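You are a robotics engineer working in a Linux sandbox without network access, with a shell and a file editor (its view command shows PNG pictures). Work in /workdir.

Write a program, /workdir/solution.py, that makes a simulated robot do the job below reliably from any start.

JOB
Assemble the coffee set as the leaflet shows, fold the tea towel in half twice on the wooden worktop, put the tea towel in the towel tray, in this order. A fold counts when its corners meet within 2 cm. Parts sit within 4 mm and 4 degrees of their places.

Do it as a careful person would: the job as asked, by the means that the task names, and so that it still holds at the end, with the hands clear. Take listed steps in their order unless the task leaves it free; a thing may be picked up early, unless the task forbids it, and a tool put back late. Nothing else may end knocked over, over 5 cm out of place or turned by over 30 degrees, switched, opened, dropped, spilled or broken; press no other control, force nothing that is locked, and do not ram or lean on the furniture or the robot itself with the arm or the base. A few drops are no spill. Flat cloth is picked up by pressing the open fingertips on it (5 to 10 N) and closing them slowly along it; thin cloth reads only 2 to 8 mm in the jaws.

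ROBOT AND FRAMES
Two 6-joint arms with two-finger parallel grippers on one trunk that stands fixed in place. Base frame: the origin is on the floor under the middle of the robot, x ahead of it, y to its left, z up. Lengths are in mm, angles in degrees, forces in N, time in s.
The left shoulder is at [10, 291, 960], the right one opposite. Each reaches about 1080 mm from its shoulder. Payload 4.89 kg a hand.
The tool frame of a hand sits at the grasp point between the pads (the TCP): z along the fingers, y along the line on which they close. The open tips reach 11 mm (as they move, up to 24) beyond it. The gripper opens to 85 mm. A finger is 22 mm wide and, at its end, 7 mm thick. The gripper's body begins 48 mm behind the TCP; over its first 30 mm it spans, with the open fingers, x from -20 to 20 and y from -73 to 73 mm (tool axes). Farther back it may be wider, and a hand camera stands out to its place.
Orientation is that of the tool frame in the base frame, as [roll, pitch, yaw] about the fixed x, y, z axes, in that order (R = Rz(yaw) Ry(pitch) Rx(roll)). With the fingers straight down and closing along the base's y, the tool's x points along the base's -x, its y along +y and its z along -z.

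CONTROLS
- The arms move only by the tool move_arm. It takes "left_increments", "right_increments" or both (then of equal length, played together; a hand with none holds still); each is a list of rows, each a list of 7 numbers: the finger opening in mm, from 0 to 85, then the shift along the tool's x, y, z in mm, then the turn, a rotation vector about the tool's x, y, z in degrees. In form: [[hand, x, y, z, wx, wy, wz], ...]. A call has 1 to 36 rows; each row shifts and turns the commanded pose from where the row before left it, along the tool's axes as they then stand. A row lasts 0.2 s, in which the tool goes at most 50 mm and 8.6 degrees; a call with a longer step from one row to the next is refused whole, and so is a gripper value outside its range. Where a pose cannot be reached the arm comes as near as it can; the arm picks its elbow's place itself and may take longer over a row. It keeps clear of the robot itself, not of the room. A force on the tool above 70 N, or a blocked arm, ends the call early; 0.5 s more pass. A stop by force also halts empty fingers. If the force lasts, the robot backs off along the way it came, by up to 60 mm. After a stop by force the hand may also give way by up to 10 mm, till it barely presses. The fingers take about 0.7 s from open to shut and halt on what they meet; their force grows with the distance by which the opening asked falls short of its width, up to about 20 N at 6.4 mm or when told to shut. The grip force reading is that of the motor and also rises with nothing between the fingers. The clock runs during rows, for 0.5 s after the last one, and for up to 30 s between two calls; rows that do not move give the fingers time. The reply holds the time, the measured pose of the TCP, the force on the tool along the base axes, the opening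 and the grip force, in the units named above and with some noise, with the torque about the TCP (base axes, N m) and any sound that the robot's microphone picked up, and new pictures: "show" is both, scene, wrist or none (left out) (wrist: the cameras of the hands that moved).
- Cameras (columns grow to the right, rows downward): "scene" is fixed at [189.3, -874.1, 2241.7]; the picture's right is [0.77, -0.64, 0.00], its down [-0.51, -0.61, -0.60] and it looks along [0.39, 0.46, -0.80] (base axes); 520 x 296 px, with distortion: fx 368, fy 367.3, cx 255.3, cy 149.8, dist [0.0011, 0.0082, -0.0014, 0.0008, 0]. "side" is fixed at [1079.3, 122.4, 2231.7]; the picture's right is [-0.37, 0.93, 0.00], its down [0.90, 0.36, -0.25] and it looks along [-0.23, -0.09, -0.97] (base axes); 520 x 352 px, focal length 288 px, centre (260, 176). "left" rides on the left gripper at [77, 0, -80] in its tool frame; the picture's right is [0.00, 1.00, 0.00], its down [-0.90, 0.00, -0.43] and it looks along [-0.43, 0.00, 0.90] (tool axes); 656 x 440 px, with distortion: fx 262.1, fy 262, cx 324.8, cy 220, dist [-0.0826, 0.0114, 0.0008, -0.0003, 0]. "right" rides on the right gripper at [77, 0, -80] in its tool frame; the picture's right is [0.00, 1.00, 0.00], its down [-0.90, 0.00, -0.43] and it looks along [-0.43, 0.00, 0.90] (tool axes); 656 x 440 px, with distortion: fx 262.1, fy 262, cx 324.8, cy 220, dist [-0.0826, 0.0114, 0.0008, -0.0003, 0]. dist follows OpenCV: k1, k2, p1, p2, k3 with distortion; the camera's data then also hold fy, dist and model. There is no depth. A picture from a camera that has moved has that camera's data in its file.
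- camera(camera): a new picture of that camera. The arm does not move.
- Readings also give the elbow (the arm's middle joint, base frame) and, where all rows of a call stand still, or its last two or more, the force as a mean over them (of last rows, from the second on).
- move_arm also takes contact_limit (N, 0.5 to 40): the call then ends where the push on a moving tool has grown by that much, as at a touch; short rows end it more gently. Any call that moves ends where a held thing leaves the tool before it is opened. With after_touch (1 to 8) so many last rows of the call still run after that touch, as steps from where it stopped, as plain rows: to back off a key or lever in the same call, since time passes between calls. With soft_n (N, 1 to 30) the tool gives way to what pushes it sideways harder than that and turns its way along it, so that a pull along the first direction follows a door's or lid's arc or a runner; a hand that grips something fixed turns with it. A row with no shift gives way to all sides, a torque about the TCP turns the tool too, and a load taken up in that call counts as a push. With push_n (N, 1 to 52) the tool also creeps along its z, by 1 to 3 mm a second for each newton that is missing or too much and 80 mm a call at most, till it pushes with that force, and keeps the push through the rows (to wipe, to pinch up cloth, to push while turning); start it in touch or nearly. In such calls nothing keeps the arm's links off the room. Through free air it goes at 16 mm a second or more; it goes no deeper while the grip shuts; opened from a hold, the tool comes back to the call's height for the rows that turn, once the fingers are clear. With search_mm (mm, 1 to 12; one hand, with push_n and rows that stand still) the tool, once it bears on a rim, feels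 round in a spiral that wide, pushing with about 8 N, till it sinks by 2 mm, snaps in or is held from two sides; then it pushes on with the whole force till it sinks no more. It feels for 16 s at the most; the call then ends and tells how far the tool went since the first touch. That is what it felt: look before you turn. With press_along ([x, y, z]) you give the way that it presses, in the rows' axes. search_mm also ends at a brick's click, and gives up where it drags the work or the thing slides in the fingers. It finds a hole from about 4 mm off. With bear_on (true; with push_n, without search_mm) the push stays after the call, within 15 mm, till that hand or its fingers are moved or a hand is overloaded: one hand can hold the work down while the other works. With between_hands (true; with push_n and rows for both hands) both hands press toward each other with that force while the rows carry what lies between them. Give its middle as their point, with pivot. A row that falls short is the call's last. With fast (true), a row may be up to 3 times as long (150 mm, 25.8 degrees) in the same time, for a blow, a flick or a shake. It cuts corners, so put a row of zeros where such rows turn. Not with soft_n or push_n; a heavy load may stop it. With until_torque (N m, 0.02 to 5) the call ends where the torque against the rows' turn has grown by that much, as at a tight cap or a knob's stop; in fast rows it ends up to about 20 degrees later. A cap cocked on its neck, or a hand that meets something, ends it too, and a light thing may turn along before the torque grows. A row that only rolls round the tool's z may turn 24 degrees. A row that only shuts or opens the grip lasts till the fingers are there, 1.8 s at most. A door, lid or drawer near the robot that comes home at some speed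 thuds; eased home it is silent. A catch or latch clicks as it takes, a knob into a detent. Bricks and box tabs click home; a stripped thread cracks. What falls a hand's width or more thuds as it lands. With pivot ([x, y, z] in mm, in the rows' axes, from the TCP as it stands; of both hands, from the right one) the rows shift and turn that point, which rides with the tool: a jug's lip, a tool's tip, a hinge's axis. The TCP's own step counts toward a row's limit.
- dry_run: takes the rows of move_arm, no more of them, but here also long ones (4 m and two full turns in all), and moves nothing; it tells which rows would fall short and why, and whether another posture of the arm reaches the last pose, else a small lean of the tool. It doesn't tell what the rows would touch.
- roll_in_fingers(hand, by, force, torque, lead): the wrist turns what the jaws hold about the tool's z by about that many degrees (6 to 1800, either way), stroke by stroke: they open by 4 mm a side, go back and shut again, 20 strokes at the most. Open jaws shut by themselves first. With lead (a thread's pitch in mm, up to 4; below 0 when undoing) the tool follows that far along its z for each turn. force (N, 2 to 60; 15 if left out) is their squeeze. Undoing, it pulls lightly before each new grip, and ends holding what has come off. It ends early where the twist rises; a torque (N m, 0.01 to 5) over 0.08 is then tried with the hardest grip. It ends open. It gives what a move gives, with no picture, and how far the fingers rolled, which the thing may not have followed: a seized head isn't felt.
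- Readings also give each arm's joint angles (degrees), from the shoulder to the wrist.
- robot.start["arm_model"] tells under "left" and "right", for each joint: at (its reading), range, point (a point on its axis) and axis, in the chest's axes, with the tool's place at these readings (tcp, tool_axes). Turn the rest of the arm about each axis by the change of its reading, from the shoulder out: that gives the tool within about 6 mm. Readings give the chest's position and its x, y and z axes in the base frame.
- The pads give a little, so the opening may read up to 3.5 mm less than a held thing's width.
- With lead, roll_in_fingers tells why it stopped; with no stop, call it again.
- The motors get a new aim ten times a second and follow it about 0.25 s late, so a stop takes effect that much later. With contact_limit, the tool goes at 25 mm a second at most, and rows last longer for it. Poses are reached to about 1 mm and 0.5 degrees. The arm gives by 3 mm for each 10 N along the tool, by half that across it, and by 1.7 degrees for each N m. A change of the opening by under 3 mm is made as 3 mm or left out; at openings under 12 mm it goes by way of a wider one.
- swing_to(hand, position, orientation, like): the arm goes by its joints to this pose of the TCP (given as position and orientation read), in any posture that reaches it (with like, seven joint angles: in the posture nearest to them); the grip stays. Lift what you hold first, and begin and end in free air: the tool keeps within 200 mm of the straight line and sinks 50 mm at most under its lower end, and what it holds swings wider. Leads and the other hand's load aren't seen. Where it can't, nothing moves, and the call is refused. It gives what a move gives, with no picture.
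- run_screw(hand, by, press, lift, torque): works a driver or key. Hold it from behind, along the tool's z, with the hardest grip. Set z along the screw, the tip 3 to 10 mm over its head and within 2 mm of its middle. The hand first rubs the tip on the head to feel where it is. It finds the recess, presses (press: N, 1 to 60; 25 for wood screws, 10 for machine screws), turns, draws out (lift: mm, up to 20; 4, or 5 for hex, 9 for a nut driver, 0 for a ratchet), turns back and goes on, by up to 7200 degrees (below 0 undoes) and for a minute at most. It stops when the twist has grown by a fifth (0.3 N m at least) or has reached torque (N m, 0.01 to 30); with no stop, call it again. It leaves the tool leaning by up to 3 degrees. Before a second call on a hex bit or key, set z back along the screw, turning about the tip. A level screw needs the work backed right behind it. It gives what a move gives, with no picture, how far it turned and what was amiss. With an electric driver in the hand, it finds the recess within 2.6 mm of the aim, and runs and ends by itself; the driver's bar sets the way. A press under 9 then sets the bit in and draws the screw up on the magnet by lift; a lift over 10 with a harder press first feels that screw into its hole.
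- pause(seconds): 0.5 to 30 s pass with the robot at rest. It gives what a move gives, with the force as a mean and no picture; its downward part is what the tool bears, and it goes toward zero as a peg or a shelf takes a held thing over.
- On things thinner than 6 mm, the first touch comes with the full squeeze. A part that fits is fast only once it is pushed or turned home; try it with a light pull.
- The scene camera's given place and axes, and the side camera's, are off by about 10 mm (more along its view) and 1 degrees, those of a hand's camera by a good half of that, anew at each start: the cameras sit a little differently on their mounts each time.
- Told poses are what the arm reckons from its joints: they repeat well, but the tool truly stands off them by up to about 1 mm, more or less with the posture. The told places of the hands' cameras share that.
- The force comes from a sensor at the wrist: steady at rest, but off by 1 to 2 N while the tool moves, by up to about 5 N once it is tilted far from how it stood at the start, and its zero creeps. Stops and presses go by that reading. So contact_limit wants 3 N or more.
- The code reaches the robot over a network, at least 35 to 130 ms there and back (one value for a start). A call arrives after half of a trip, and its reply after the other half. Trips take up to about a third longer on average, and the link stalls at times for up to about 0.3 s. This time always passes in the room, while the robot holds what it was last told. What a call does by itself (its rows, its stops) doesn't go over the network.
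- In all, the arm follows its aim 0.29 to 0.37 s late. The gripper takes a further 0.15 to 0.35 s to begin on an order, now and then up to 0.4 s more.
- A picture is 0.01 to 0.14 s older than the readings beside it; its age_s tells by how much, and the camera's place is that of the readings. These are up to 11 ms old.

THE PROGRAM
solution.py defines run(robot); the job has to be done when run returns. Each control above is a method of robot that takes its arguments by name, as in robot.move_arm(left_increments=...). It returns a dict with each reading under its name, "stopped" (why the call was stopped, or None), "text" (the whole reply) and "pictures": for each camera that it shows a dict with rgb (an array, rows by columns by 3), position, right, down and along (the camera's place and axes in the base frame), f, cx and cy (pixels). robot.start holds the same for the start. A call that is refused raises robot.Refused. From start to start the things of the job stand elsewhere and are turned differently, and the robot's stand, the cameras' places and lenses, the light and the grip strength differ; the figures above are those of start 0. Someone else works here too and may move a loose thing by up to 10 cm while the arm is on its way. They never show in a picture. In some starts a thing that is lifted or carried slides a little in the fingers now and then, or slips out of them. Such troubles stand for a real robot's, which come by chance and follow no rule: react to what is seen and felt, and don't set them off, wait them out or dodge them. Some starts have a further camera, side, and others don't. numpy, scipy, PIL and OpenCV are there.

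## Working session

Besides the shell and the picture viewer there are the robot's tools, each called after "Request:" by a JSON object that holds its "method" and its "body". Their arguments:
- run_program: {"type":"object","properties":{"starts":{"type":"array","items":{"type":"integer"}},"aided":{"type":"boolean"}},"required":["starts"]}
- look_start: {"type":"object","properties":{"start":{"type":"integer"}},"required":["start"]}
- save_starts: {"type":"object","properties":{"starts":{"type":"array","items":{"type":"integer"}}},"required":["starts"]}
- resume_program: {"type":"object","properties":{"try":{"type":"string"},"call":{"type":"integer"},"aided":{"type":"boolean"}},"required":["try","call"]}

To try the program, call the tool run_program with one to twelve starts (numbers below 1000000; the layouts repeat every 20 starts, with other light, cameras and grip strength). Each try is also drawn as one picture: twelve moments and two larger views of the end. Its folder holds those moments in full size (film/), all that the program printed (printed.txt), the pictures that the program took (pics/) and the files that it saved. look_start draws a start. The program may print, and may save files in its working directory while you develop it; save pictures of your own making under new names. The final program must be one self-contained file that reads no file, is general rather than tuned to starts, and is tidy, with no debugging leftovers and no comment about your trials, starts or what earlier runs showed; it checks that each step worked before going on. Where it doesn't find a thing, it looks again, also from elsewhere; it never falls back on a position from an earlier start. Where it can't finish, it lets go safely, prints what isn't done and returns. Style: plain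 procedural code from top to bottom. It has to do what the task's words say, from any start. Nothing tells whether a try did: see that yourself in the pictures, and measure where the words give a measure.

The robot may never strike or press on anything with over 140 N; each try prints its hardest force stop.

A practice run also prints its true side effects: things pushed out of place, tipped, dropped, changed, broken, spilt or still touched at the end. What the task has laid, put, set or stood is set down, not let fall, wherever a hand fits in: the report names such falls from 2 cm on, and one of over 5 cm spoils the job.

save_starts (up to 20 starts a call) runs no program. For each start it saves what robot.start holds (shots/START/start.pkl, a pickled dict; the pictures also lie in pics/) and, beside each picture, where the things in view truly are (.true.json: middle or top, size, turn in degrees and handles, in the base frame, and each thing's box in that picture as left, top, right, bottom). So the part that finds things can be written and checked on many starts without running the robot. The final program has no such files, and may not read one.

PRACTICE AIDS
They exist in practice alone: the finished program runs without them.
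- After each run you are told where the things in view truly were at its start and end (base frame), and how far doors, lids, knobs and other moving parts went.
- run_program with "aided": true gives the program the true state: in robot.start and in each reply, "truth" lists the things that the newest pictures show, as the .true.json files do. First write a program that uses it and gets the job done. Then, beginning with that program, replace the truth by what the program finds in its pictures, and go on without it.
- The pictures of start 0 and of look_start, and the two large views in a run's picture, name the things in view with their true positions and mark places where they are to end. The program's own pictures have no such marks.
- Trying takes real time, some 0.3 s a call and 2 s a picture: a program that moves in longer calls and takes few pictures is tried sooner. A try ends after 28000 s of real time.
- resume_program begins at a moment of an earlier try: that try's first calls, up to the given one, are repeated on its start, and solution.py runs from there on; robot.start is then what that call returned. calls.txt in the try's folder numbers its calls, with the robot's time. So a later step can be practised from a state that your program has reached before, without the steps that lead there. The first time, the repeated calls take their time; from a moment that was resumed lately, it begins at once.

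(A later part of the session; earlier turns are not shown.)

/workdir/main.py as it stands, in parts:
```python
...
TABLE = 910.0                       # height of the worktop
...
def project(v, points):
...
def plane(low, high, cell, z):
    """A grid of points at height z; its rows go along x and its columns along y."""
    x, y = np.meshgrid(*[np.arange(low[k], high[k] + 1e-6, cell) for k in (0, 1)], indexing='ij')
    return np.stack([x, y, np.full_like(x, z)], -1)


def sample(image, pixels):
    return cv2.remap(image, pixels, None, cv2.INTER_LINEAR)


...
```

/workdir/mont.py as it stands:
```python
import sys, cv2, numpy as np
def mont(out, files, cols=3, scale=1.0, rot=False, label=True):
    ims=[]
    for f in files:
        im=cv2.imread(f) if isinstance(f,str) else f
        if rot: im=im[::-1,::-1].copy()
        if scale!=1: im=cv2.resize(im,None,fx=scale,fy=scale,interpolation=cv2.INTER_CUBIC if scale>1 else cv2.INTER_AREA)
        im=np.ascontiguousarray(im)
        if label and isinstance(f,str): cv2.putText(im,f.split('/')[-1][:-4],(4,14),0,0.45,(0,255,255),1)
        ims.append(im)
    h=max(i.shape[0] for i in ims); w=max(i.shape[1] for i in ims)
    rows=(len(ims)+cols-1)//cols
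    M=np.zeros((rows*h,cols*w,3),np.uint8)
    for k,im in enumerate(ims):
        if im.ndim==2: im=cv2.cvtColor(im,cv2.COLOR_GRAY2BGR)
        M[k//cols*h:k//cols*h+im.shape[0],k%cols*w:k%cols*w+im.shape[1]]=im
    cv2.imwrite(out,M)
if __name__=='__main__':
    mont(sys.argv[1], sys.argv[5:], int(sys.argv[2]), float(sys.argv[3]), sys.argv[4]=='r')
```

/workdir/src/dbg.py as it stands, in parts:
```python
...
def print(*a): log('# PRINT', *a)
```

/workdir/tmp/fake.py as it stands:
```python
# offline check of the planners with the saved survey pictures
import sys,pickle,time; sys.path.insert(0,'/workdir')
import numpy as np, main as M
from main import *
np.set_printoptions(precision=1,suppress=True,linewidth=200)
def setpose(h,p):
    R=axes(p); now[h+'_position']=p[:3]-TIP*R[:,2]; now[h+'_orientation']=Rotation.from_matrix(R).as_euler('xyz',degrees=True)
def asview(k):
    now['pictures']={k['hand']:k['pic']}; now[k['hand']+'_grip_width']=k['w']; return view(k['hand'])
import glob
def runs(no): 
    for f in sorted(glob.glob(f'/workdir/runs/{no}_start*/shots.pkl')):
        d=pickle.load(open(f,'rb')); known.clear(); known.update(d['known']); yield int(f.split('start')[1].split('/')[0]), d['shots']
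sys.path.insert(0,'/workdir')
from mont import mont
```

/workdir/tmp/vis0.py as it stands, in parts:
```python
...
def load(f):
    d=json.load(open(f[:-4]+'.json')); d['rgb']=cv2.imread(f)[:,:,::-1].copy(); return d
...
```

Request:
{"method": "run_program", "body": {"starts": [0,2,6,20,22,26,40,42,46], "aided": true}}

```text
start 0: the program ran to its end; ended at 142 s after 42 calls; force stops 0; side effects: none; picture: runs/025_start0/film.png
truly, at the start (base frame, mm): serving board middle [790.0, -372.0, 916.0], turned -84.0 degrees; tasting glass middle [705.0, -215.0, 945.0], turned 51.0 degrees; filter saucer middle [912.0, -424.0, 919.0], turned -157.0 degrees; filter chamber middle [664.0, -522.0, 936.0], turned 176.0 degrees; filter press middle [765.0, -549.0, 930.0], turned -149.0 degrees; filter lid middle [666.0, -414.0, 923.0], turned 2.0 degrees; milk pot middle [814.0, -162.0, 932.0], turned -63.0 degrees; tea towel middle [883.0, 91.0, 911.0], its own corners [[720.0, -110.0, 911.0], [1021.0, -120.0, 911.0], [1039.0, 283.0, 911.0], [738.0, 292.0, 911.0]], 100% lying open; wooden worktop top [890.0, -9.0, 910.0], turned -90.0 degrees; towel tray top [823.0, 460.0, 914.0], turned -91.0 degrees
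truly, at the end (base frame, mm): serving board middle [790.0, -372.0, 916.0], turned -84.0 degrees; tasting glass middle [705.0, -215.0, 945.0], turned 51.0 degrees; filter saucer middle [912.0, -424.0, 919.0], turned -157.0 degrees; filter chamber middle [664.0, -522.0, 936.0], turned 176.0 degrees; filter press middle [765.0, -549.0, 930.0], turned -149.0 degrees; filter lid middle [666.0, -414.0, 923.0], turned 2.0 degrees; milk pot middle [814.0, -162.0, 932.0], turned -63.0 degrees; tea towel middle [786.0, 487.0, 919.0], its own corners [[712.0, 381.0, 915.0], [712.0, 393.0, 927.0], [705.0, 401.0, 926.0], [711.0, 409.0, 931.0]], 26% lying open; wooden worktop top [890.0, -9.0, 910.0], turned -90.0 degrees; towel tray top [823.0, 460.0, 914.0], turned -91.0 degrees; towel tray middle [823.0, 460.0, 925.0], turned -91.0 degrees; washing-up liquid middle [1120.0, 380.0, 1022.0], turned -90.0 degrees
truly, parts that move: top sink unit drawer slides from 0 (shut) to 475 (open) mm: 0 at the start, 0 to 0 on the way, 0 at the end; second sink unit drawer slides from 0 (shut) to 475 (open) mm: 0 at the start, 0 to 0 on the way, 0 at the end; third sink unit drawer slides from 0 (shut) to 475 (open) mm: 0 at the start, 0 to 0 on the way, 0 at the end; tap lever turns from 0 (shut) to 40 (open) degrees: 0 at the start, 0 to 0 on the way, 0 at the end; tap spout turns from 0 (shut) to 60 (open) degrees: 0 at the start, 0 to 0 on the way, 0 at the end

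start 2: the program ran to its end; ended at 134 s after 42 calls; force stops 0; side effects: none; picture: runs/025_start2/film.png
truly, at the start (base frame, mm): serving board middle [737.0, -395.0, 916.0], turned -85.0 degrees; tasting glass middle [905.0, -456.0, 945.0], turned 89.0 degrees; filter saucer middle [837.0, -570.0, 919.0], turned -160.0 degrees; filter chamber middle [891.0, -311.0, 936.0], turned -90.0 degrees; filter press middle [638.0, -535.0, 930.0], turned -180.0 degrees; filter lid middle [624.0, -246.0, 923.0], turned 11.0 degrees; milk pot middle [862.0, -215.0, 932.0], turned -155.0 degrees; tea towel middle [817.0, 44.0, 911.0], its own corners [[659.0, -161.0, 911.0], [961.0, -163.0, 911.0], [968.0, 240.0, 911.0], [667.0, 241.0, 911.0]], 100% lying open; wooden worktop top [890.0, -59.0, 910.0], turned -90.0 degrees; towel tray top [803.0, 401.0, 914.0], turned -89.0 degrees
truly, at the end (base frame, mm): serving board middle [737.0, -395.0, 916.0], turned -85.0 degrees; tasting glass middle [905.0, -456.0, 945.0], turned 89.0 degrees; filter saucer middle [837.0, -570.0, 919.0], turned -160.0 degrees; filter chamber middle [891.0, -311.0, 936.0], turned -90.0 degrees; filter press middle [638.0, -535.0, 930.0], turned -180.0 degrees; filter lid middle [624.0, -246.0, 923.0], turned 11.0 degrees; milk pot middle [862.0, -215.0, 932.0], turned -155.0 degrees; tea towel middle [764.0, 424.0, 919.0], its own corners [[695.0, 316.0, 915.0], [690.0, 332.0, 925.0], [682.0, 335.0, 924.0], [690.0, 343.0, 929.0]], 27% lying open; wooden worktop top [890.0, -59.0, 910.0], turned -90.0 degrees; towel tray top [803.0, 403.0, 914.0], turned -89.0 degrees; towel tray middle [803.0, 403.0, 925.0], turned -89.0 degrees; washing-up liquid middle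 [1120.0, 330.0, 1022.0], turned -90.0 degrees
truly, parts that move: top sink unit drawer slides from 0 (shut) to 475 (open) mm: 0 at the start, 0 to 0 on the way, 0 at the end; tap spout turns from 0 (shut) to 60 (open) degrees: 0 at the start, 0 to 0 on the way, 0 at the end; second sink unit drawer slides from 0 (shut) to 475 (open) mm: 0 at the start, 0 to 0 on the way, 0 at the end; third sink unit drawer slides from 0 (shut) to 475 (open) mm: 0 at the start, 0 to 0 on the way, 0 at the end; tap lever turns from 0 (shut) to 40 (open) degrees: 0 at the start, 0 to 0 on the way, 0 at the end

start 6: the program ran to its end; ended at 143 s after 43 calls; force stops 0; side effects: none; picture: runs/025_start6/film.png
truly, at the start (base frame, mm): serving board middle [795.0, -364.0, 916.0], turned -99.0 degrees; tasting glass middle [906.0, -289.0, 945.0], turned -164.0 degrees; filter saucer middle [816.0, -512.0, 919.0], turned 9.0 degrees; filter chamber middle [808.0, -159.0, 936.0], turned 131.0 degrees; filter press middle [692.0, -501.0, 931.0], turned 27.0 degrees; filter lid middle [898.0, -374.0, 923.0], turned -174.0 degrees; milk pot middle [658.0, -427.0, 932.0], turned -5.0 degrees; tea towel middle [870.0, 101.0, 911.0], its own corners [[712.0, -104.0, 911.0], [1013.0, -107.0, 911.0], [1022.0, 296.0, 911.0], [721.0, 298.0, 911.0]], 100% lying open; wooden worktop top [890.0, -9.0, 910.0], turned -90.0 degrees; towel tray top [762.0, 459.0, 914.0], turned -91.0 degrees
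truly, at the end (base frame, mm): serving board middle [795.0, -364.0, 916.0], turned -99.0 degrees; tasting glass middle [906.0, -289.0, 945.0], turned -164.0 degrees; filter saucer middle [816.0, -512.0, 919.0], turned 9.0 degrees; filter chamber middle [808.0, -159.0, 936.0], turned 131.0 degrees; filter press middle [692.0, -501.0, 931.0], turned 27.0 degrees; filter lid middle [898.0, -374.0, 923.0], turned -174.0 degrees; milk pot middle [658.0, -427.0, 932.0], turned -5.0 degrees; tea towel middle [734.0, 483.0, 919.0], its own corners [[674.0, 372.0, 915.0], [670.0, 389.0, 926.0], [664.0, 384.0, 927.0], [666.0, 396.0, 933.0]], 26% lying open; wooden worktop top [890.0, -9.0, 910.0], turned -90.0 degrees; towel tray top [762.0, 461.0, 914.0], turned -92.0 degrees; towel tray middle [762.0, 461.0, 925.0], turned -92.0 degrees; washing-up liquid middle [1120.0, 380.0, 1022.0], turned -90.0 degrees
truly, parts that move: top sink unit drawer slides from 0 (shut) to 475 (open) mm: 0 at the start, 0 to 0 on the way, 0 at the end; second sink unit drawer slides from 0 (shut) to 475 (open) mm: 0 at the start, 0 to 0 on the way, 0 at the end; third sink unit drawer slides from 0 (shut) to 475 (open) mm: 0 at the start, 0 to 0 on the way, 0 at the end

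start 20: the program ran to its end; ended at 142 s after 44 calls; force stops 0; side effects: none; picture: runs/025_start20/film.png
truly, at the start (base frame, mm): serving board middle [790.0, -372.0, 916.0], turned -84.0 degrees; tasting glass middle [705.0, -215.0, 945.0], turned 51.0 degrees; filter saucer middle [912.0, -424.0, 919.0], turned -157.0 degrees; filter chamber middle [664.0, -522.0, 936.0], turned 176.0 degrees; filter press middle [765.0, -549.0, 930.0], turned -149.0 degrees; filter lid middle [666.0, -414.0, 923.0], turned 2.0 degrees; milk pot middle [814.0, -162.0, 932.0], turned -63.0 degrees; tea towel middle [883.0, 91.0, 911.0], its own corners [[720.0, -110.0, 911.0], [1021.0, -120.0, 911.0], [1039.0, 283.0, 911.0], [738.0, 292.0, 911.0]], 100% lying open; wooden worktop top [890.0, -9.0, 910.0], turned -90.0 degrees; towel tray top [823.0, 460.0, 914.0], turned -91.0 degrees
truly, at the end (base frame, mm): serving board middle [790.0, -372.0, 916.0], turned -84.0 degrees; tasting glass middle [705.0, -215.0, 945.0], turned 51.0 degrees; filter saucer middle [912.0, -424.0, 919.0], turned -157.0 degrees; filter chamber middle [664.0, -522.0, 936.0], turned 176.0 degrees; filter press middle [765.0, -549.0, 930.0], turned -149.0 degrees; filter lid middle [666.0, -414.0, 923.0], turned 2.0 degrees; milk pot middle [814.0, -162.0, 932.0], turned -63.0 degrees; tea towel middle [786.0, 484.0, 919.0], its own corners [[711.0, 380.0, 915.0], [714.0, 393.0, 927.0], [709.0, 396.0, 923.0], [711.0, 406.0, 933.0]], 26% lying open; wooden worktop top [890.0, -9.0, 910.0], turned -90.0 degrees; towel tray top [823.0, 461.0, 914.0], turned -91.0 degrees; towel tray middle [823.0, 461.0, 925.0], turned -91.0 degrees; washing-up liquid middle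 [1120.0, 380.0, 1022.0], turned -90.0 degrees
truly, parts that move: top sink unit drawer slides from 0 (shut) to 475 (open) mm: 0 at the start, 0 to 0 on the way, 0 at the end; second sink unit drawer slides from 0 (shut) to 475 (open) mm: 0 at the start, 0 to 0 on the way, 0 at the end; third sink unit drawer slides from 0 (shut) to 475 (open) mm: 0 at the start, 0 to 0 on the way, 0 at the end; tap lever turns from 0 (shut) to 40 (open) degrees: 0 at the start, 0 to 0 on the way, 0 at the end; tap spout turns from 0 (shut) to 60 (open) degrees: 0 at the start, 0 to 0 on the way, 0 at the end

start 22: the program ran to its end; ended at 134 s after 44 calls; force stops 0; side effects: none; picture: runs/025_start22/film.png
truly, at the start (base frame, mm): serving board middle [737.0, -395.0, 916.0], turned -85.0 degrees; tasting glass middle [905.0, -456.0, 945.0], turned 89.0 degrees; filter saucer middle [837.0, -570.0, 919.0], turned -160.0 degrees; filter chamber middle [891.0, -311.0, 936.0], turned -90.0 degrees; filter press middle [638.0, -535.0, 930.0], turned -180.0 degrees; filter lid middle [624.0, -246.0, 923.0], turned 11.0 degrees; milk pot middle [862.0, -215.0, 932.0], turned -155.0 degrees; tea towel middle [817.0, 44.0, 911.0], its own corners [[659.0, -161.0, 911.0], [961.0, -163.0, 911.0], [968.0, 240.0, 911.0], [667.0, 241.0, 911.0]], 100% lying open; wooden worktop top [890.0, -59.0, 910.0], turned -90.0 degrees; towel tray top [803.0, 401.0, 914.0], turned -89.0 degrees
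truly, at the end (base frame, mm): serving board middle [737.0, -395.0, 916.0], turned -85.0 degrees; tasting glass middle [905.0, -456.0, 945.0], turned 89.0 degrees; filter saucer middle [837.0, -570.0, 919.0], turned -160.0 degrees; filter chamber middle [891.0, -311.0, 936.0], turned -90.0 degrees; filter press middle [638.0, -535.0, 930.0], turned -180.0 degrees; filter lid middle [624.0, -246.0, 923.0], turned 11.0 degrees; milk pot middle [862.0, -215.0, 932.0], turned -155.0 degrees; tea towel middle [770.0, 416.0, 918.0], its own corners [[706.0, 302.0, 915.0], [712.0, 308.0, 933.0], [705.0, 324.0, 925.0], [701.0, 343.0, 934.0]], 27% lying open; wooden worktop top [890.0, -59.0, 910.0], turned -90.0 degrees; towel tray top [803.0, 403.0, 914.0], turned -89.0 degrees; towel tray middle [803.0, 403.0, 925.0], turned -89.0 degrees; washing-up liquid middle [1120.0, 330.0, 1022.0], turned -90.0 degrees
truly, parts that move: top sink unit drawer slides from 0 (shut) to 475 (open) mm: 0 at the start, 0 to 0 on the way, 0 at the end; tap spout turns from 0 (shut) to 60 (open) degrees: 0 at the start, 0 to 0 on the way, 0 at the end; second sink unit drawer slides from 0 (shut) to 475 (open) mm: 0 at the start, 0 to 0 on the way, 0 at the end; third sink unit drawer slides from 0 (shut) to 475 (open) mm: 0 at the start, 0 to 0 on the way, 0 at the end

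start 26: the program ran to its end; ended at 139 s after 44 calls; force stops 0; side effects: none; picture: runs/025_start26/film.png
truly, at the start (base frame, mm): serving board middle [795.0, -364.0, 916.0], turned -99.0 degrees; tasting glass middle [906.0, -289.0, 945.0], turned -164.0 degrees; filter saucer middle [816.0, -512.0, 919.0], turned 9.0 degrees; filter chamber middle [808.0, -159.0, 936.0], turned 131.0 degrees; filter press middle [692.0, -501.0, 931.0], turned 27.0 degrees; filter lid middle [898.0, -374.0, 923.0], turned -174.0 degrees; milk pot middle [658.0, -427.0, 932.0], turned -5.0 degrees; tea towel middle [870.0, 101.0, 911.0], its own corners [[712.0, -104.0, 911.0], [1013.0, -107.0, 911.0], [1022.0, 296.0, 911.0], [721.0, 298.0, 911.0]], 100% lying open; wooden worktop top [890.0, -9.0, 910.0], turned -90.0 degrees; towel tray top [762.0, 459.0, 914.0], turned -91.0 degrees
truly, at the end (base frame, mm): serving board middle [795.0, -364.0, 916.0], turned -99.0 degrees; tasting glass middle [906.0, -289.0, 945.0], turned -164.0 degrees; filter saucer middle [816.0, -512.0, 919.0], turned 9.0 degrees; filter chamber middle [808.0, -159.0, 936.0], turned 131.0 degrees; filter press middle [692.0, -501.0, 931.0], turned 27.0 degrees; filter lid middle [898.0, -374.0, 923.0], turned -174.0 degrees; milk pot middle [658.0, -427.0, 932.0], turned -5.0 degrees; tea towel middle [729.0, 478.0, 919.0], its own corners [[661.0, 369.0, 915.0], [659.0, 385.0, 925.0], [654.0, 386.0, 920.0], [657.0, 396.0, 931.0]], 27% lying open; wooden worktop top [890.0, -9.0, 910.0], turned -90.0 degrees; towel tray top [762.0, 459.0, 914.0], turned -91.0 degrees; towel tray middle [762.0, 459.0, 925.0], turned -91.0 degrees; washing-up liquid middle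 [1120.0, 380.0, 1022.0], turned -90.0 degrees
truly, parts that move: top sink unit drawer slides from 0 (shut) to 475 (open) mm: 0 at the start, 0 to 0 on the way, 0 at the end; second sink unit drawer slides from 0 (shut) to 475 (open) mm: 0 at the start, 0 to 0 on the way, 0 at the end; third sink unit drawer slides from 0 (shut) to 475 (open) mm: 0 at the start, 0 to 0 on the way, 0 at the end

start 40: the program ran to its end; ended at 160 s after 48 calls; force stops 0; side effects: none; picture: runs/025_start40/film.png
truly, at the start (base frame, mm): serving board middle [790.0, -372.0, 916.0], turned -84.0 degrees; tasting glass middle [705.0, -215.0, 945.0], turned 51.0 degrees; filter saucer middle [912.0, -424.0, 919.0], turned -157.0 degrees; filter chamber middle [664.0, -522.0, 936.0], turned 176.0 degrees; filter press middle [765.0, -549.0, 930.0], turned -149.0 degrees; filter lid middle [666.0, -414.0, 923.0], turned 2.0 degrees; milk pot middle [814.0, -162.0, 932.0], turned -63.0 degrees; tea towel middle [883.0, 91.0, 911.0], its own corners [[720.0, -110.0, 911.0], [1021.0, -120.0, 911.0], [1039.0, 283.0, 911.0], [738.0, 292.0, 911.0]], 100% lying open; wooden worktop top [890.0, -9.0, 910.0], turned -90.0 degrees; towel tray top [823.0, 460.0, 914.0], turned -91.0 degrees
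truly, at the end (base frame, mm): serving board middle [790.0, -372.0, 916.0], turned -84.0 degrees; tasting glass middle [705.0, -215.0, 945.0], turned 51.0 degrees; filter saucer middle [912.0, -424.0, 919.0], turned -157.0 degrees; filter chamber middle [664.0, -522.0, 936.0], turned 176.0 degrees; filter press middle [765.0, -549.0, 930.0], turned -149.0 degrees; filter lid middle [666.0, -414.0, 923.0], turned 2.0 degrees; milk pot middle [814.0, -162.0, 932.0], turned -63.0 degrees; tea towel middle [793.0, 477.0, 918.0], its own corners [[717.0, 367.0, 916.0], [716.0, 376.0, 928.0], [720.0, 388.0, 919.0], [713.0, 408.0, 925.0]], 28% lying open; wooden worktop top [890.0, -9.0, 910.0], turned -90.0 degrees; towel tray top [823.0, 462.0, 914.0], turned -91.0 degrees; towel tray middle [823.0, 462.0, 925.0], turned -91.0 degrees; washing-up liquid middle [1120.0, 380.0, 1022.0], turned -90.0 degrees
truly, parts that move: top sink unit drawer slides from 0 (shut) to 475 (open) mm: 0 at the start, 0 to 0 on the way, 0 at the end; second sink unit drawer slides from 0 (shut) to 475 (open) mm: 0 at the start, 0 to 0 on the way, 0 at the end; third sink unit drawer slides from 0 (shut) to 475 (open) mm: 0 at the start, 0 to 0 on the way, 0 at the end; tap lever turns from 0 (shut) to 40 (open) degrees: 0 at the start, 0 to 0 on the way, 0 at the end; tap spout turns from 0 (shut) to 60 (open) degrees: 0 at the start, 0 to 0 on the way, 0 at the end

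start 42: the program ran to its end; ended at 152 s after 48 calls; force stops 0; side effects: none; picture: runs/025_start42/film.png
truly, at the start (base frame, mm): serving board middle [737.0, -395.0, 916.0], turned -85.0 degrees; tasting glass middle [905.0, -456.0, 945.0], turned 89.0 degrees; filter saucer middle [837.0, -570.0, 919.0], turned -160.0 degrees; filter chamber middle [891.0, -311.0, 936.0], turned -90.0 degrees; filter press middle [638.0, -535.0, 930.0], turned -180.0 degrees; filter lid middle [624.0, -246.0, 923.0], turned 11.0 degrees; milk pot middle [862.0, -215.0, 932.0], turned -155.0 degrees; tea towel middle [817.0, 44.0, 911.0], its own corners [[659.0, -161.0, 911.0], [961.0, -163.0, 911.0], [968.0, 240.0, 911.0], [667.0, 241.0, 911.0]], 100% lying open; wooden worktop top [890.0, -59.0, 910.0], turned -90.0 degrees; towel tray top [803.0, 401.0, 914.0], turned -89.0 degrees
truly, at the end (base frame, mm): serving board middle [737.0, -395.0, 916.0], turned -85.0 degrees; tasting glass middle [905.0, -456.0, 945.0], turned 89.0 degrees; filter saucer middle [837.0, -570.0, 919.0], turned -160.0 degrees; filter chamber middle [891.0, -311.0, 936.0], turned -90.0 degrees; filter press middle [638.0, -535.0, 930.0], turned -180.0 degrees; filter lid middle [624.0, -246.0, 923.0], turned 11.0 degrees; milk pot middle [862.0, -215.0, 932.0], turned -155.0 degrees; tea towel middle [766.0, 427.0, 919.0], its own corners [[699.0, 323.0, 915.0], [696.0, 330.0, 926.0], [687.0, 333.0, 925.0], [694.0, 343.0, 929.0]], 26% lying open; wooden worktop top [890.0, -59.0, 910.0], turned -90.0 degrees; towel tray top [803.0, 402.0, 914.0], turned -89.0 degrees; towel tray middle [803.0, 402.0, 925.0], turned -89.0 degrees; washing-up liquid middle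 [1120.0, 330.0, 1022.0], turned -90.0 degrees
truly, parts that move: top sink unit drawer slides from 0 (shut) to 475 (open) mm: 0 at the start, 0 to 0 on the way, 0 at the end; tap spout turns from 0 (shut) to 60 (open) degrees: 0 at the start, 0 to 0 on the way, 0 at the end; second sink unit drawer slides from 0 (shut) to 475 (open) mm: 0 at the start, 0 to 0 on the way, 0 at the end; third sink unit drawer slides from 0 (shut) to 475 (open) mm: 0 at the start, 0 to 0 on the way, 0 at the end

start 46: the program ran to its end; ended at 152 s after 49 calls; force stops 0; side effects: none; picture: runs/025_start46/film.png
truly, at the start (base frame, mm): serving board middle [795.0, -364.0, 916.0], turned -99.0 degrees; tasting glass middle [906.0, -289.0, 945.0], turned -164.0 degrees; filter saucer middle [816.0, -512.0, 919.0], turned 9.0 degrees; filter chamber middle [808.0, -159.0, 936.0], turned 131.0 degrees; filter press middle [692.0, -501.0, 931.0], turned 27.0 degrees; filter lid middle [898.0, -374.0, 923.0], turned -174.0 degrees; milk pot middle [658.0, -427.0, 932.0], turned -5.0 degrees; tea towel middle [870.0, 101.0, 911.0], its own corners [[712.0, -104.0, 911.0], [1013.0, -107.0, 911.0], [1022.0, 296.0, 911.0], [721.0, 298.0, 911.0]], 100% lying open; wooden worktop top [890.0, -9.0, 910.0], turned -90.0 degrees; towel tray top [762.0, 459.0, 914.0], turned -91.0 degrees
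truly, at the end (base frame, mm): serving board middle [795.0, -364.0, 916.0], turned -99.0 degrees; tasting glass middle [906.0, -289.0, 945.0], turned -164.0 degrees; filter saucer middle [816.0, -512.0, 919.0], turned 9.0 degrees; filter chamber middle [808.0, -159.0, 936.0], turned 131.0 degrees; filter press middle [692.0, -501.0, 931.0], turned 27.0 degrees; filter lid middle [898.0, -374.0, 923.0], turned -174.0 degrees; milk pot middle [658.0, -427.0, 932.0], turned -5.0 degrees; tea towel middle [724.0, 483.0, 919.0], its own corners [[651.0, 385.0, 915.0], [653.0, 390.0, 926.0], [657.0, 381.0, 920.0], [656.0, 389.0, 929.0]], 24% lying open; wooden worktop top [890.0, -9.0, 910.0], turned -90.0 degrees; towel tray top [762.0, 459.0, 914.0], turned -91.0 degrees; towel tray middle [762.0, 459.0, 925.0], turned -91.0 degrees; washing-up liquid middle [1120.0, 380.0, 1022.0], turned -90.0 degrees
truly, parts that move: top sink unit drawer slides from 0 (shut) to 475 (open) mm: 0 at the start, 0 to 0 on the way, 0 at the end; second sink unit drawer slides from 0 (shut) to 475 (open) mm: 0 at the start, 0 to 0 on the way, 0 at the end; third sink unit drawer slides from 0 (shut) to 475 (open) mm: 0 at the start, 0 to 0 on the way, 0 at the end
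```

```bash
cd /workdir; for d in runs/025_*; do echo == $d; grep -v -E "find_|survey|calib|fold_.* -> True|spine -> True|over$|sideways  True" $d/log.txt | sed 's/cpu [0-9.]* //' | cut -c1-230; done
```

```text
== runs/025_start0
  32.3 # see_towel -> (721,-108) (966,-109) (966,286) (738,291) TRUE (720,-110,1) (1021,-120,1) (1039,283,1) (738,292,1)
  47.9 # see_towel -> (561,-108) (846,-105) (843,296) (560,292) TRUE (560,-113,-24) (847,-107,1) (844,296,1) (556,289,-25)
  57.7 # pinch [left,right] 36 -> True [2.3, 2.3]
  70.2 # see_towel -> (558,-105) (701,-104) (699,299) (553,290) TRUE c0(-12,-113,-4) c1(-1,+6,8) c3(-14,289,-6) c2-c3(-4,+2,6) top 16 MAX 6
  95.0 # pinch [left] 30 -> True [8.0]
 117.6 # see_stack -> (552,-118) (700,-118) (710,78) (549,81) TRUE c0(-10,-122,-10) c1(-6,+5,1) c2(-11,+11,0) c3(-5,+15,6) top 22 MAX 16
 124.6 # pinch [left] 44 -> True [6.1]
 142.0 # see_stack -> (686,350) (856,380) (868,582) (705,584) TRUE c0(138,381,5) c1(+0,+12,17) c2(-7,+20,16) c3(-1,+28,21) top 29 MAX 28
== runs/025_start2
  32.4 # see_towel -> (660,-159) (961,-159) (967,241) (668,241) TRUE (659,-161,1) (961,-163,1) (968,240,1) (667,241,1)
  46.6 # see_towel -> (562,-157) (846,-154) (845,245) (561,242) TRUE (560,-162,-25) (846,-158,1) (845,245,1) (556,240,-23)
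  55.6 # pinch [left,right] 36 -> True [1.9, 1.9]
  67.9 # see_towel -> (560,-154) (702,-154) (700,251) (555,240) TRUE c0(-13,-162,-5) c1(+1,+5,8) c3(-13,240,-3) c2-c3(-3,+1,9) top 16 MAX 5
  88.2 # pinch [left] 30 -> True [4.8]
 110.4 # see_stack -> (551,-165) (704,-170) (715,21) (555,31) TRUE c0(-11,-171,-8) c1(-4,+5,3) c2(-11,+6,0) c3(-6,+11,8) top 23 MAX 13
 117.2 # pinch [left] 44 -> True [6.4]
 134.3 # see_stack -> (668,287) (837,322) (844,520) (675,523) TRUE c0(121,316,5) c1(-5,+16,15) c2(-13,+19,14) c3(-5,+27,19) top 28 MAX 27
== runs/025_start20
  32.4 # see_towel -> (722,-108) (966,-108) (966,286) (738,292) TRUE (720,-110,1) (1021,-120,1) (1039,283,1) (738,292,1)
  48.1 # see_towel -> (562,-108) (846,-107) (845,293) (560,291) TRUE (560,-114,-24) (846,-110,1) (846,293,1) (556,288,-23)
  58.3 # pinch [left,right] 36 -> True [1.9, 1.9]
  70.9 # see_towel -> (560,-106) (702,-103) (701,298) (558,292) TRUE c0(-12,-114,-3) c1(-1,+7,10) c3(-14,288,-2) c2-c3(+0,+3,11) top 15 MAX 7
  93.5 # pinch [left] 30 -> True [8.1]
 116.9 # see_stack -> (556,-117) (702,-123) (713,78) (552,83) TRUE c0(-11,-120,-7) c1(-4,+6,3) c2(-6,+10,4) c3(-1,+14,12) top 22 MAX 14
 124.0 # pinch [left] 44 -> True [8.9]
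 141.6 # see_stack -> (687,355) (855,375) (869,578) (705,583) TRUE c0(136,380,5) c1(+3,+13,17) c2(-2,+16,13) c3(+0,+26,23) top 26 MAX 26
== runs/025_start22
  32.2 # see_towel -> (662,-158) (961,-157) (966,240) (668,241) TRUE (659,-161,1) (961,-163,1) (968,240,1) (667,241,1)
  46.1 # see_towel -> (563,-156) (845,-153) (844,246) (562,242) TRUE (561,-162,-25) (845,-158,1) (845,245,1) (556,241,-24)
  55.3 # pinch [left,right] 36 -> True [1.9, 1.9]
  67.4 # see_towel -> (560,-153) (702,-153) (701,250) (555,241) TRUE c0(-14,-162,-6) c1(-2,+5,8) c3(-14,241,-3) c2-c3(-4,-1,8) top 16 MAX 5
  88.7 # pinch [left] 30 -> True [4.5]
 110.5 # see_stack -> (558,-169) (701,-171) (710,25) (550,29) TRUE c0(-13,-173,-11) c1(-5,+3,0) c2(-6,+15,-4) c3(-3,+17,7) top 22 MAX 17
 117.2 # pinch [left] 44 -> True [8.0]
 134.1 # see_stack -> (667,286) (851,313) (844,518) (672,515) TRUE c0(131,302,5) c1(+6,+6,23) c2(-1,+22,15) c3(-5,+41,24) top 27 MAX 41
== runs/025_start26
  31.7 # see_towel -> (712,-102) (966,-98) (966,297) (721,299) TRUE (712,-104,1) (1013,-107,1) (1022,296,1) (721,298,1)
  46.7 # see_towel -> (562,-107) (844,-105) (843,295) (560,292) TRUE (561,-113,-25) (846,-108,1) (844,295,1) (557,289,-24)
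  56.5 # pinch [left,right] 36 -> True [1.9, 1.9]
  68.7 # see_towel -> (557,-104) (699,-102) (697,299) (554,292) TRUE c0(-12,-113,-5) c1(-4,+7,5) c3(-14,289,-5) c2-c3(-3,+3,8) top 15 MAX 8
  91.3 # pinch [left] 30 -> True [7.7]
 115.0 # see_stack -> (555,-118) (697,-126) (706,74) (547,78) TRUE c0(-8,-122,-15) c1(-8,+6,-7) c2(-10,+6,-10) c3(-11,+11,1) top 20 MAX 16
 121.8 # pinch [left] 44 -> True [8.9]
 139.1 # see_stack -> (621,348) (802,373) (808,574) (636,578) TRUE c0(87,369,5) c1(-2,+16,15) c2(-7,+17,10) c3(-4,+27,21) top 26 MAX 27
== runs/025_start40
  32.6 # see_towel -> (721,-110) (967,-110) (967,286) (738,291) TRUE (720,-110,1) (1021,-120,1) (1039,283,1) (738,292,1)
  48.5 # see_towel -> (562,-108) (847,-104) (844,297) (559,293) TRUE (561,-112,-24) (847,-106,1) (844,297,1) (556,290,-25)
  62.7 # pinch [left,right] 36 -> True [1.9, 1.9]
  75.3 # see_towel -> (559,-106) (702,-104) (701,301) (558,292) TRUE c0(-10,-113,-3) c1(-3,+9,8) c3(-14,289,-5) c2-c3(+2,+5,8) top 15 MAX 9
 100.4 # pinch [left] 30 -> True [2.9]
 123.3 # see_stack -> (551,-116) (702,-118) (705,85) (544,82) TRUE c0(-9,-121,-6) c1(-6,+8,2) c2(-8,+6,4) c3(-13,+17,5) top 26 MAX 21
 130.4 # pinch [left] 44 -> True [7.0]
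 139.8 # see_stack -> (602,25) (775,90) (781,291) (605,293) TRUE c0(62,86,1) c1(-1,+8,12) c2(-2,+11,14) c3(-8,+26,18) top 26 MAX 27
 146.9 # pinch [left] 44 -> True [7.0]
 160.4 # see_stack -> (691,350) (860,368) (877,574) (711,575) TRUE c0(143,367,6) c1(-1,+9,18) c2(+3,+21,9) c3(-4,+41,15) top 29 MAX 41
== runs/025_start42
  31.9 # see_towel -> (661,-159) (960,-160) (965,239) (668,241) TRUE (659,-161,1) (961,-163,1) (968,240,1) (667,241,1)
  46.1 # see_towel -> (563,-156) (846,-154) (844,246) (560,242) TRUE (561,-162,-24) (846,-156,1) (844,247,1) (556,241,-24)
  56.1 # pinch [left,right] 36 -> True [2.3, 2.3]
  68.5 # see_towel -> (559,-153) (701,-152) (700,250) (553,241) TRUE c0(-13,-161,-5) c1(-1,+4,8) c3(-14,241,-4) c2-c3(-6,+0,5) top 16 MAX 6
  93.5 # pinch [left] 30 -> True [4.9]
 115.9 # see_stack -> (551,-168) (702,-172) (708,23) (549,27) TRUE c0(-11,-173,-9) c1(-5,+4,2) c2(-14,+7,-3) c3(-8,+13,6) top 21 MAX 16
 122.9 # pinch [left] 44 -> True [4.9]
 132.0 # see_stack -> (598,49) (773,45) (778,240) (621,246) TRUE c0(57,46,1) c1(+1,+5,12) c2(-11,+8,13) c3(-2,+15,18) top 23 MAX 15
 139.0 # pinch [left] 44 -> True [5.3]
 151.9 # see_stack -> (673,288) (842,324) (844,524) (678,520) TRUE c0(124,323,5) c1(-3,+7,16) c2(-12,+10,15) c3(-5,+20,19) top 30 MAX 21
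== runs/025_start46
  30.9 # see_towel -> (713,-101) (966,-97) (966,296) (721,298) TRUE (712,-104,1) (1013,-107,1) (1022,296,1) (721,298,1)
  45.4 # see_towel -> (563,-107) (846,-106) (844,294) (561,291) TRUE (561,-113,-25) (846,-109,1) (845,294,1) (556,288,-23)
  54.6 # pinch [left,right] 36 -> True [1.9, 1.9]
  66.5 # see_towel -> (562,-109) (702,-104) (700,297) (561,289) TRUE c0(-13,-113,-4) c1(+37,+5,7) c3(-14,288,1) c2-c3(+13,+3,17) top 22 MAX 37
  94.8 # pinch [left] 30 -> True [2.5]
 116.5 # see_stack -> (555,-116) (693,-124) (713,76) (576,83) TRUE c0(-19,-109,-8) c1(+0,+3,8) c2(+3,-3,1) c3(+6,-1,11) top 28 MAX 7
 123.0 # pinch [left] 44 -> True [8.1]
 131.9 # see_stack -> (605,99) (755,96) (771,295) (636,301) TRUE c0(41,107,1) c1(+3,+4,12) c2(+6,-2,4) c3(+9,+1,14) top 28 MAX 9
 140.0 # pinch [left] 44 -> True [8.4]
 152.3 # see_stack -> (623,349) (793,376) (799,583) (649,564) TRUE c0(76,385,5) c1(+2,+5,16) c2(+6,-4,10) c3(+5,+4,19) top 30 MAX 10
== runs/025_start6
  31.7 # see_towel -> (712,-103) (966,-99) (966,297) (721,299) TRUE (712,-104,1) (1013,-107,1) (1022,296,1) (721,298,1)
  46.5 # see_towel -> (560,-107) (846,-105) (845,297) (559,294) TRUE (561,-111,-24) (847,-106,1) (845,297,1) (556,291,-22)
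  56.9 # pinch [left,right] 36 -> True [2.2, 2.5]
  69.9 # see_towel -> (558,-105) (701,-103) (702,302) (559,294) TRUE c0(-11,-111,-3) c1(-2,+7,8) c3(-13,290,-2) c2-c3(+2,+4,11) top 15 MAX 7
  95.1 # pinch [left] 30 -> True [8.3]
 117.6 # see_stack -> (552,-114) (696,-120) (707,83) (545,82) TRUE c0(-7,-119,-6) c1(-6,+7,2) c2(-11,+4,1) c3(-9,+11,7) top 20 MAX 14
 125.9 # pinch [left] 44 -> True [7.6]
 142.6 # see_stack -> (623,354) (809,379) (805,584) (643,582) TRUE c0(100,372,5) c1(-4,+17,16) c2(-10,+12,17) c3(-8,+24,23) top 29 MAX 25
```

```bash
cd /workdir; cat > tmp/t14.py <<'EOF'
from fake import *
import sys
ims=[]
want=[int(a) for a in sys.argv[2].split(',')]
for no,shots in runs(sys.argv[1]):
    if no not in want: continue
    S=[k for k in shots if k['tag'].startswith('see_')]
    for k in S[int(sys.argv[3]):]:
        v=asview(k); c=np.array(k['truth']['tea towel']['own_corners'],float)
        lo=np.r_[c[:,0].min()-40, c[:,1].min()-40]
        P=plane(lo,lo+(260,480 if np.ptp(c[:,1])>300 else 300),0.6,c[:,2].max()*0.5+TABLE*0.5)
        im=sample(v['rgb'],project(v,P)).copy()
        for j,q in enumerate(c): cv2.circle(im,tuple(np.int32((q[:2]-lo)[::-1]/0.6)),2,[(255,0,0),(0,200,0),(0,0,255),(255,0,255)][j],-1)
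        im=im[::-1,::-1,::-1]; o=np.zeros((440,800,3),np.uint8); o[:im.shape[0],:min(800,im.shape[1])]=im[:440,:800]
        ims.append(o)
for i,im in enumerate(ims): cv2.imwrite(f'/workdir/tmp/i{i:02d}.png', im)
print(len(ims))
EOF
rm tmp/i*.png; cd tmp; python3 t14.py 025 46,22 5; cd ..; python3 mont.py tmp/m.png 3 0.62 n tmp/i??.png
```

```text
7
```

View /workdir/tmp/m.png

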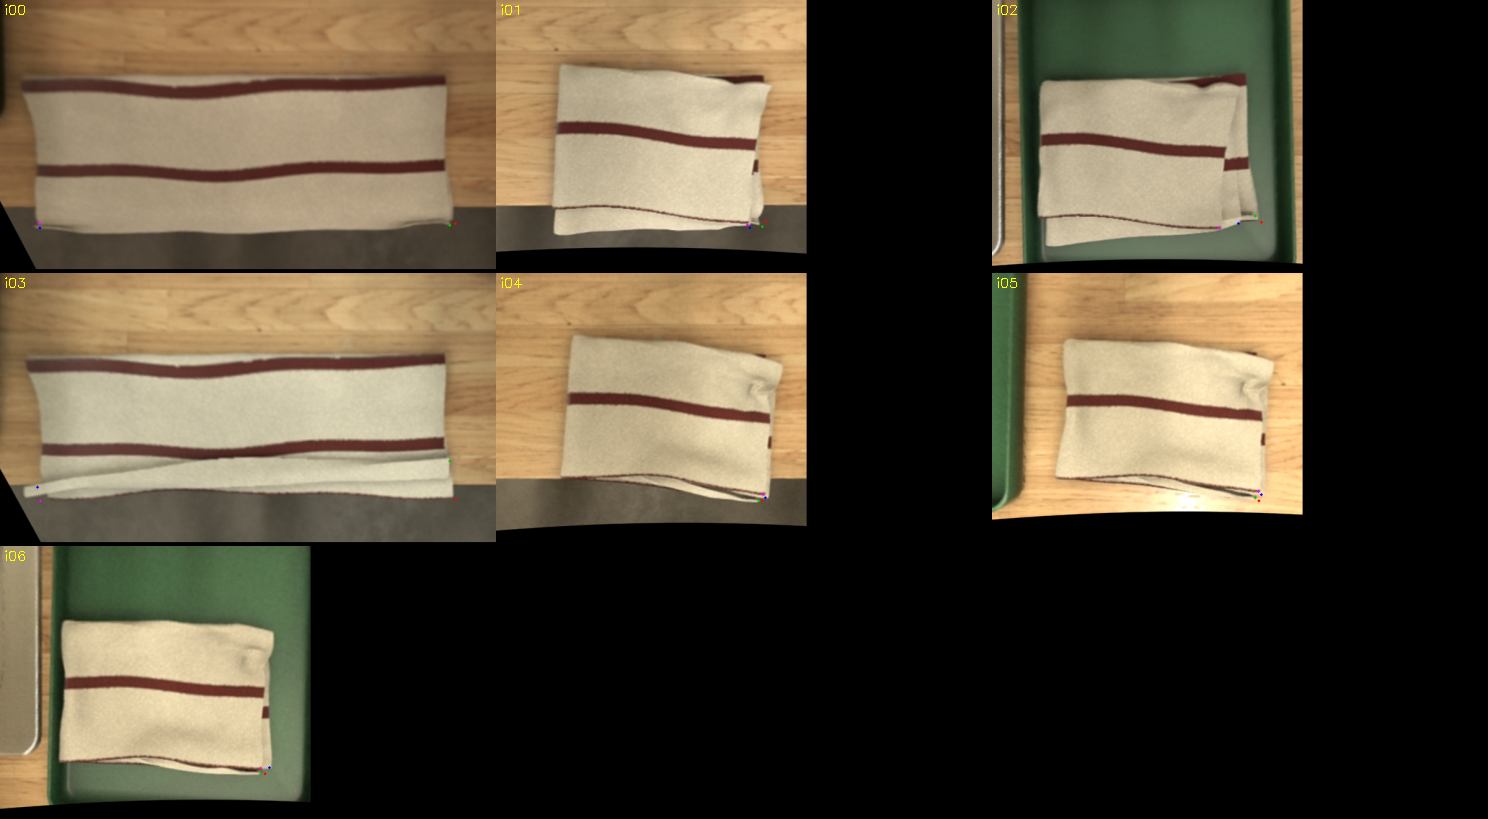

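```bash
cd /workdir; cat > tmp/t15.py <<'EOF'
import json,glob,numpy as np
for s in range(20):
    T={}
    for f in glob.glob(f'/workdir/shots/{s}/pics/*.true.json'):
        d=json.load(open(f)); d=d if isinstance(d,list) else d.get('things',d.get('truth'))
        for t in d: T[t['name']]=t
    c=np.array(T['tea towel']['own_corners']); tr=T['towel tray']; b=T['serving board']; p=tr.get('top',tr.get('centre'))
    h=np.array([np.cos(np.radians(b['yaw'])),np.sin(np.radians(b['yaw']))]); big=b['centre'][:2]-33.5*h; sm=b['centre'][:2]+45.5*h
    print(s,'E',T['wooden worktop']['top'][0]-315,'c0',c[0,:2],'c3',c[3,:2],'c2',c[2,:2],'tray',p[:2],tr['yaw'],'edge',p[1]-125,'big',big.round(),'small',sm.round(), 'gap big %d small %d'%(c[0,1]-big[1],c[0,1]-sm[1]))
EOF
python3 tmp/t15.py
```

```text
0 E 575.0 c0 [ 720. -110.] c3 [738. 292.] c2 [1039.  283.] tray [823.0, 460.0] -91.0 edge 335.0 big [ 786. -339.] small [ 795. -417.] gap big 228 small 307
1 E 575.0 c0 [650. -93.] c3 [654. 310.] c2 [955. 311.] tray [769.0, 494.0] -91.0 edge 369.0 big [ 823. -302.] small [ 823. -382.] gap big 209 small 288
2 E 575.0 c0 [ 659. -161.] c3 [667. 241.] c2 [968. 240.] tray [803.0, 401.0] -89.0 edge 276.0 big [ 734. -362.] small [ 741. -440.] gap big 200 small 279
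3 E 575.0 c0 [712. -54.] c3 [721. 348.] c2 [1022.  346.] tray [860.0, 504.0] -86.0 edge 379.0 big [ 802. -464.] small [ 880. -461.] gap big 410 small 407
4 E 575.0 c0 [ 712. -104.] c3 [721. 298.] c2 [1022.  296.] tray [819.0, 444.0] -91.0 edge 319.0 big [ 829. -353.] small [ 907. -351.] gap big 248 small 247
5 E 575.0 c0 [712. -54.] c3 [721. 348.] c2 [1022.  346.] tray [758.0, 507.0] -96.0 edge 382.0 big [ 730. -201.] small [ 728. -123.] gap big 147 small 68
6 E 575.0 c0 [ 712. -104.] c3 [721. 298.] c2 [1022.  296.] tray [762.0, 459.0] -91.0 edge 334.0 big [ 800. -331.] small [ 788. -409.] gap big 226 small 304
7 E 575.0 c0 [712. -54.] c3 [721. 348.] c2 [1022.  346.] tray [760.0, 500.0] -89.0 edge 375.0 big [ 765. -332.] small [ 770. -410.] gap big 277 small 356
8 E 575.0 c0 [708. -71.] c3 [716. 332.] c2 [1017.  331.] tray [751.0, 505.0] -90.0 edge 380.0 big [ 728. -303.] small [ 709. -380.] gap big 232 small 309
9 E 625.0 c0 [ 762. -104.] c3 [771. 298.] c2 [1072.  296.] tray [811.0, 447.0] -91.0 edge 322.0 big [ 888. -401.] small [ 810. -394.] gap big 296 small 290
10 E 575.0 c0 [712. -54.] c3 [721. 348.] c2 [1022.  346.] tray [801.0, 493.0] -91.0 edge 368.0 big [ 727. -302.] small [ 652. -328.] gap big 248 small 273
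11 E 625.0 c0 [ 762. -104.] c3 [771. 298.] c2 [1072.  296.] tray [885.0, 462.0] -90.0 edge 337.0 big [ 807. -345.] small [ 729. -330.] gap big 241 small 226
12 E 575.0 c0 [712.  -4.] c3 [721. 398.] c2 [1022.  396.] tray [817.0, 559.0] -90.0 edge 434.0 big [ 781. -293.] small [ 854. -263.] gap big 288 small 258
13 E 575.0 c0 [712. -54.] c3 [721. 348.] c2 [1022.  346.] tray [814.0, 500.0] -87.0 edge 375.0 big [ 797. -218.] small [ 801. -296.] gap big 163 small 242
14 E 575.0 c0 [708. -58.] c3 [728. 344.] c2 [1029.  333.] tray [766.0, 503.0] -95.0 edge 378.0 big [ 837. -332.] small [ 912. -308.] gap big 274 small 249
15 E 575.0 c0 [ 712. -104.] c3 [721. 298.] c2 [1022.  296.] tray [777.0, 450.0] -93.0 edge 325.0 big [ 893. -272.] small [ 872. -196.] gap big 168 small 92
16 E 575.0 c0 [712. -54.] c3 [721. 348.] c2 [1022.  346.] tray [792.0, 507.0] -94.0 edge 382.0 big [ 785. -292.] small [ 785. -370.] gap big 237 small 316
17 E 575.0 c0 [723. -19.] c3 [717. 384.] c2 [1019.  391.] tray [765.0, 560.0] -92.0 edge 435.0 big [ 726. -256.] small [ 696. -183.] gap big 237 small 163
18 E 575.0 c0 [712. -54.] c3 [721. 348.] c2 [1022.  346.] tray [782.0, 502.0] -89.0 edge 377.0 big [ 811. -330.] small [ 733. -320.] gap big 276 small 266
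19 E 575.0 c0 [749.  34.] c3 [763. 437.] c2 [1064.  430.] tray [797.0, 598.0] -93.0 edge 473.0 big [ 785. -192.] small [ 785. -270.] gap big 225 small 304
```

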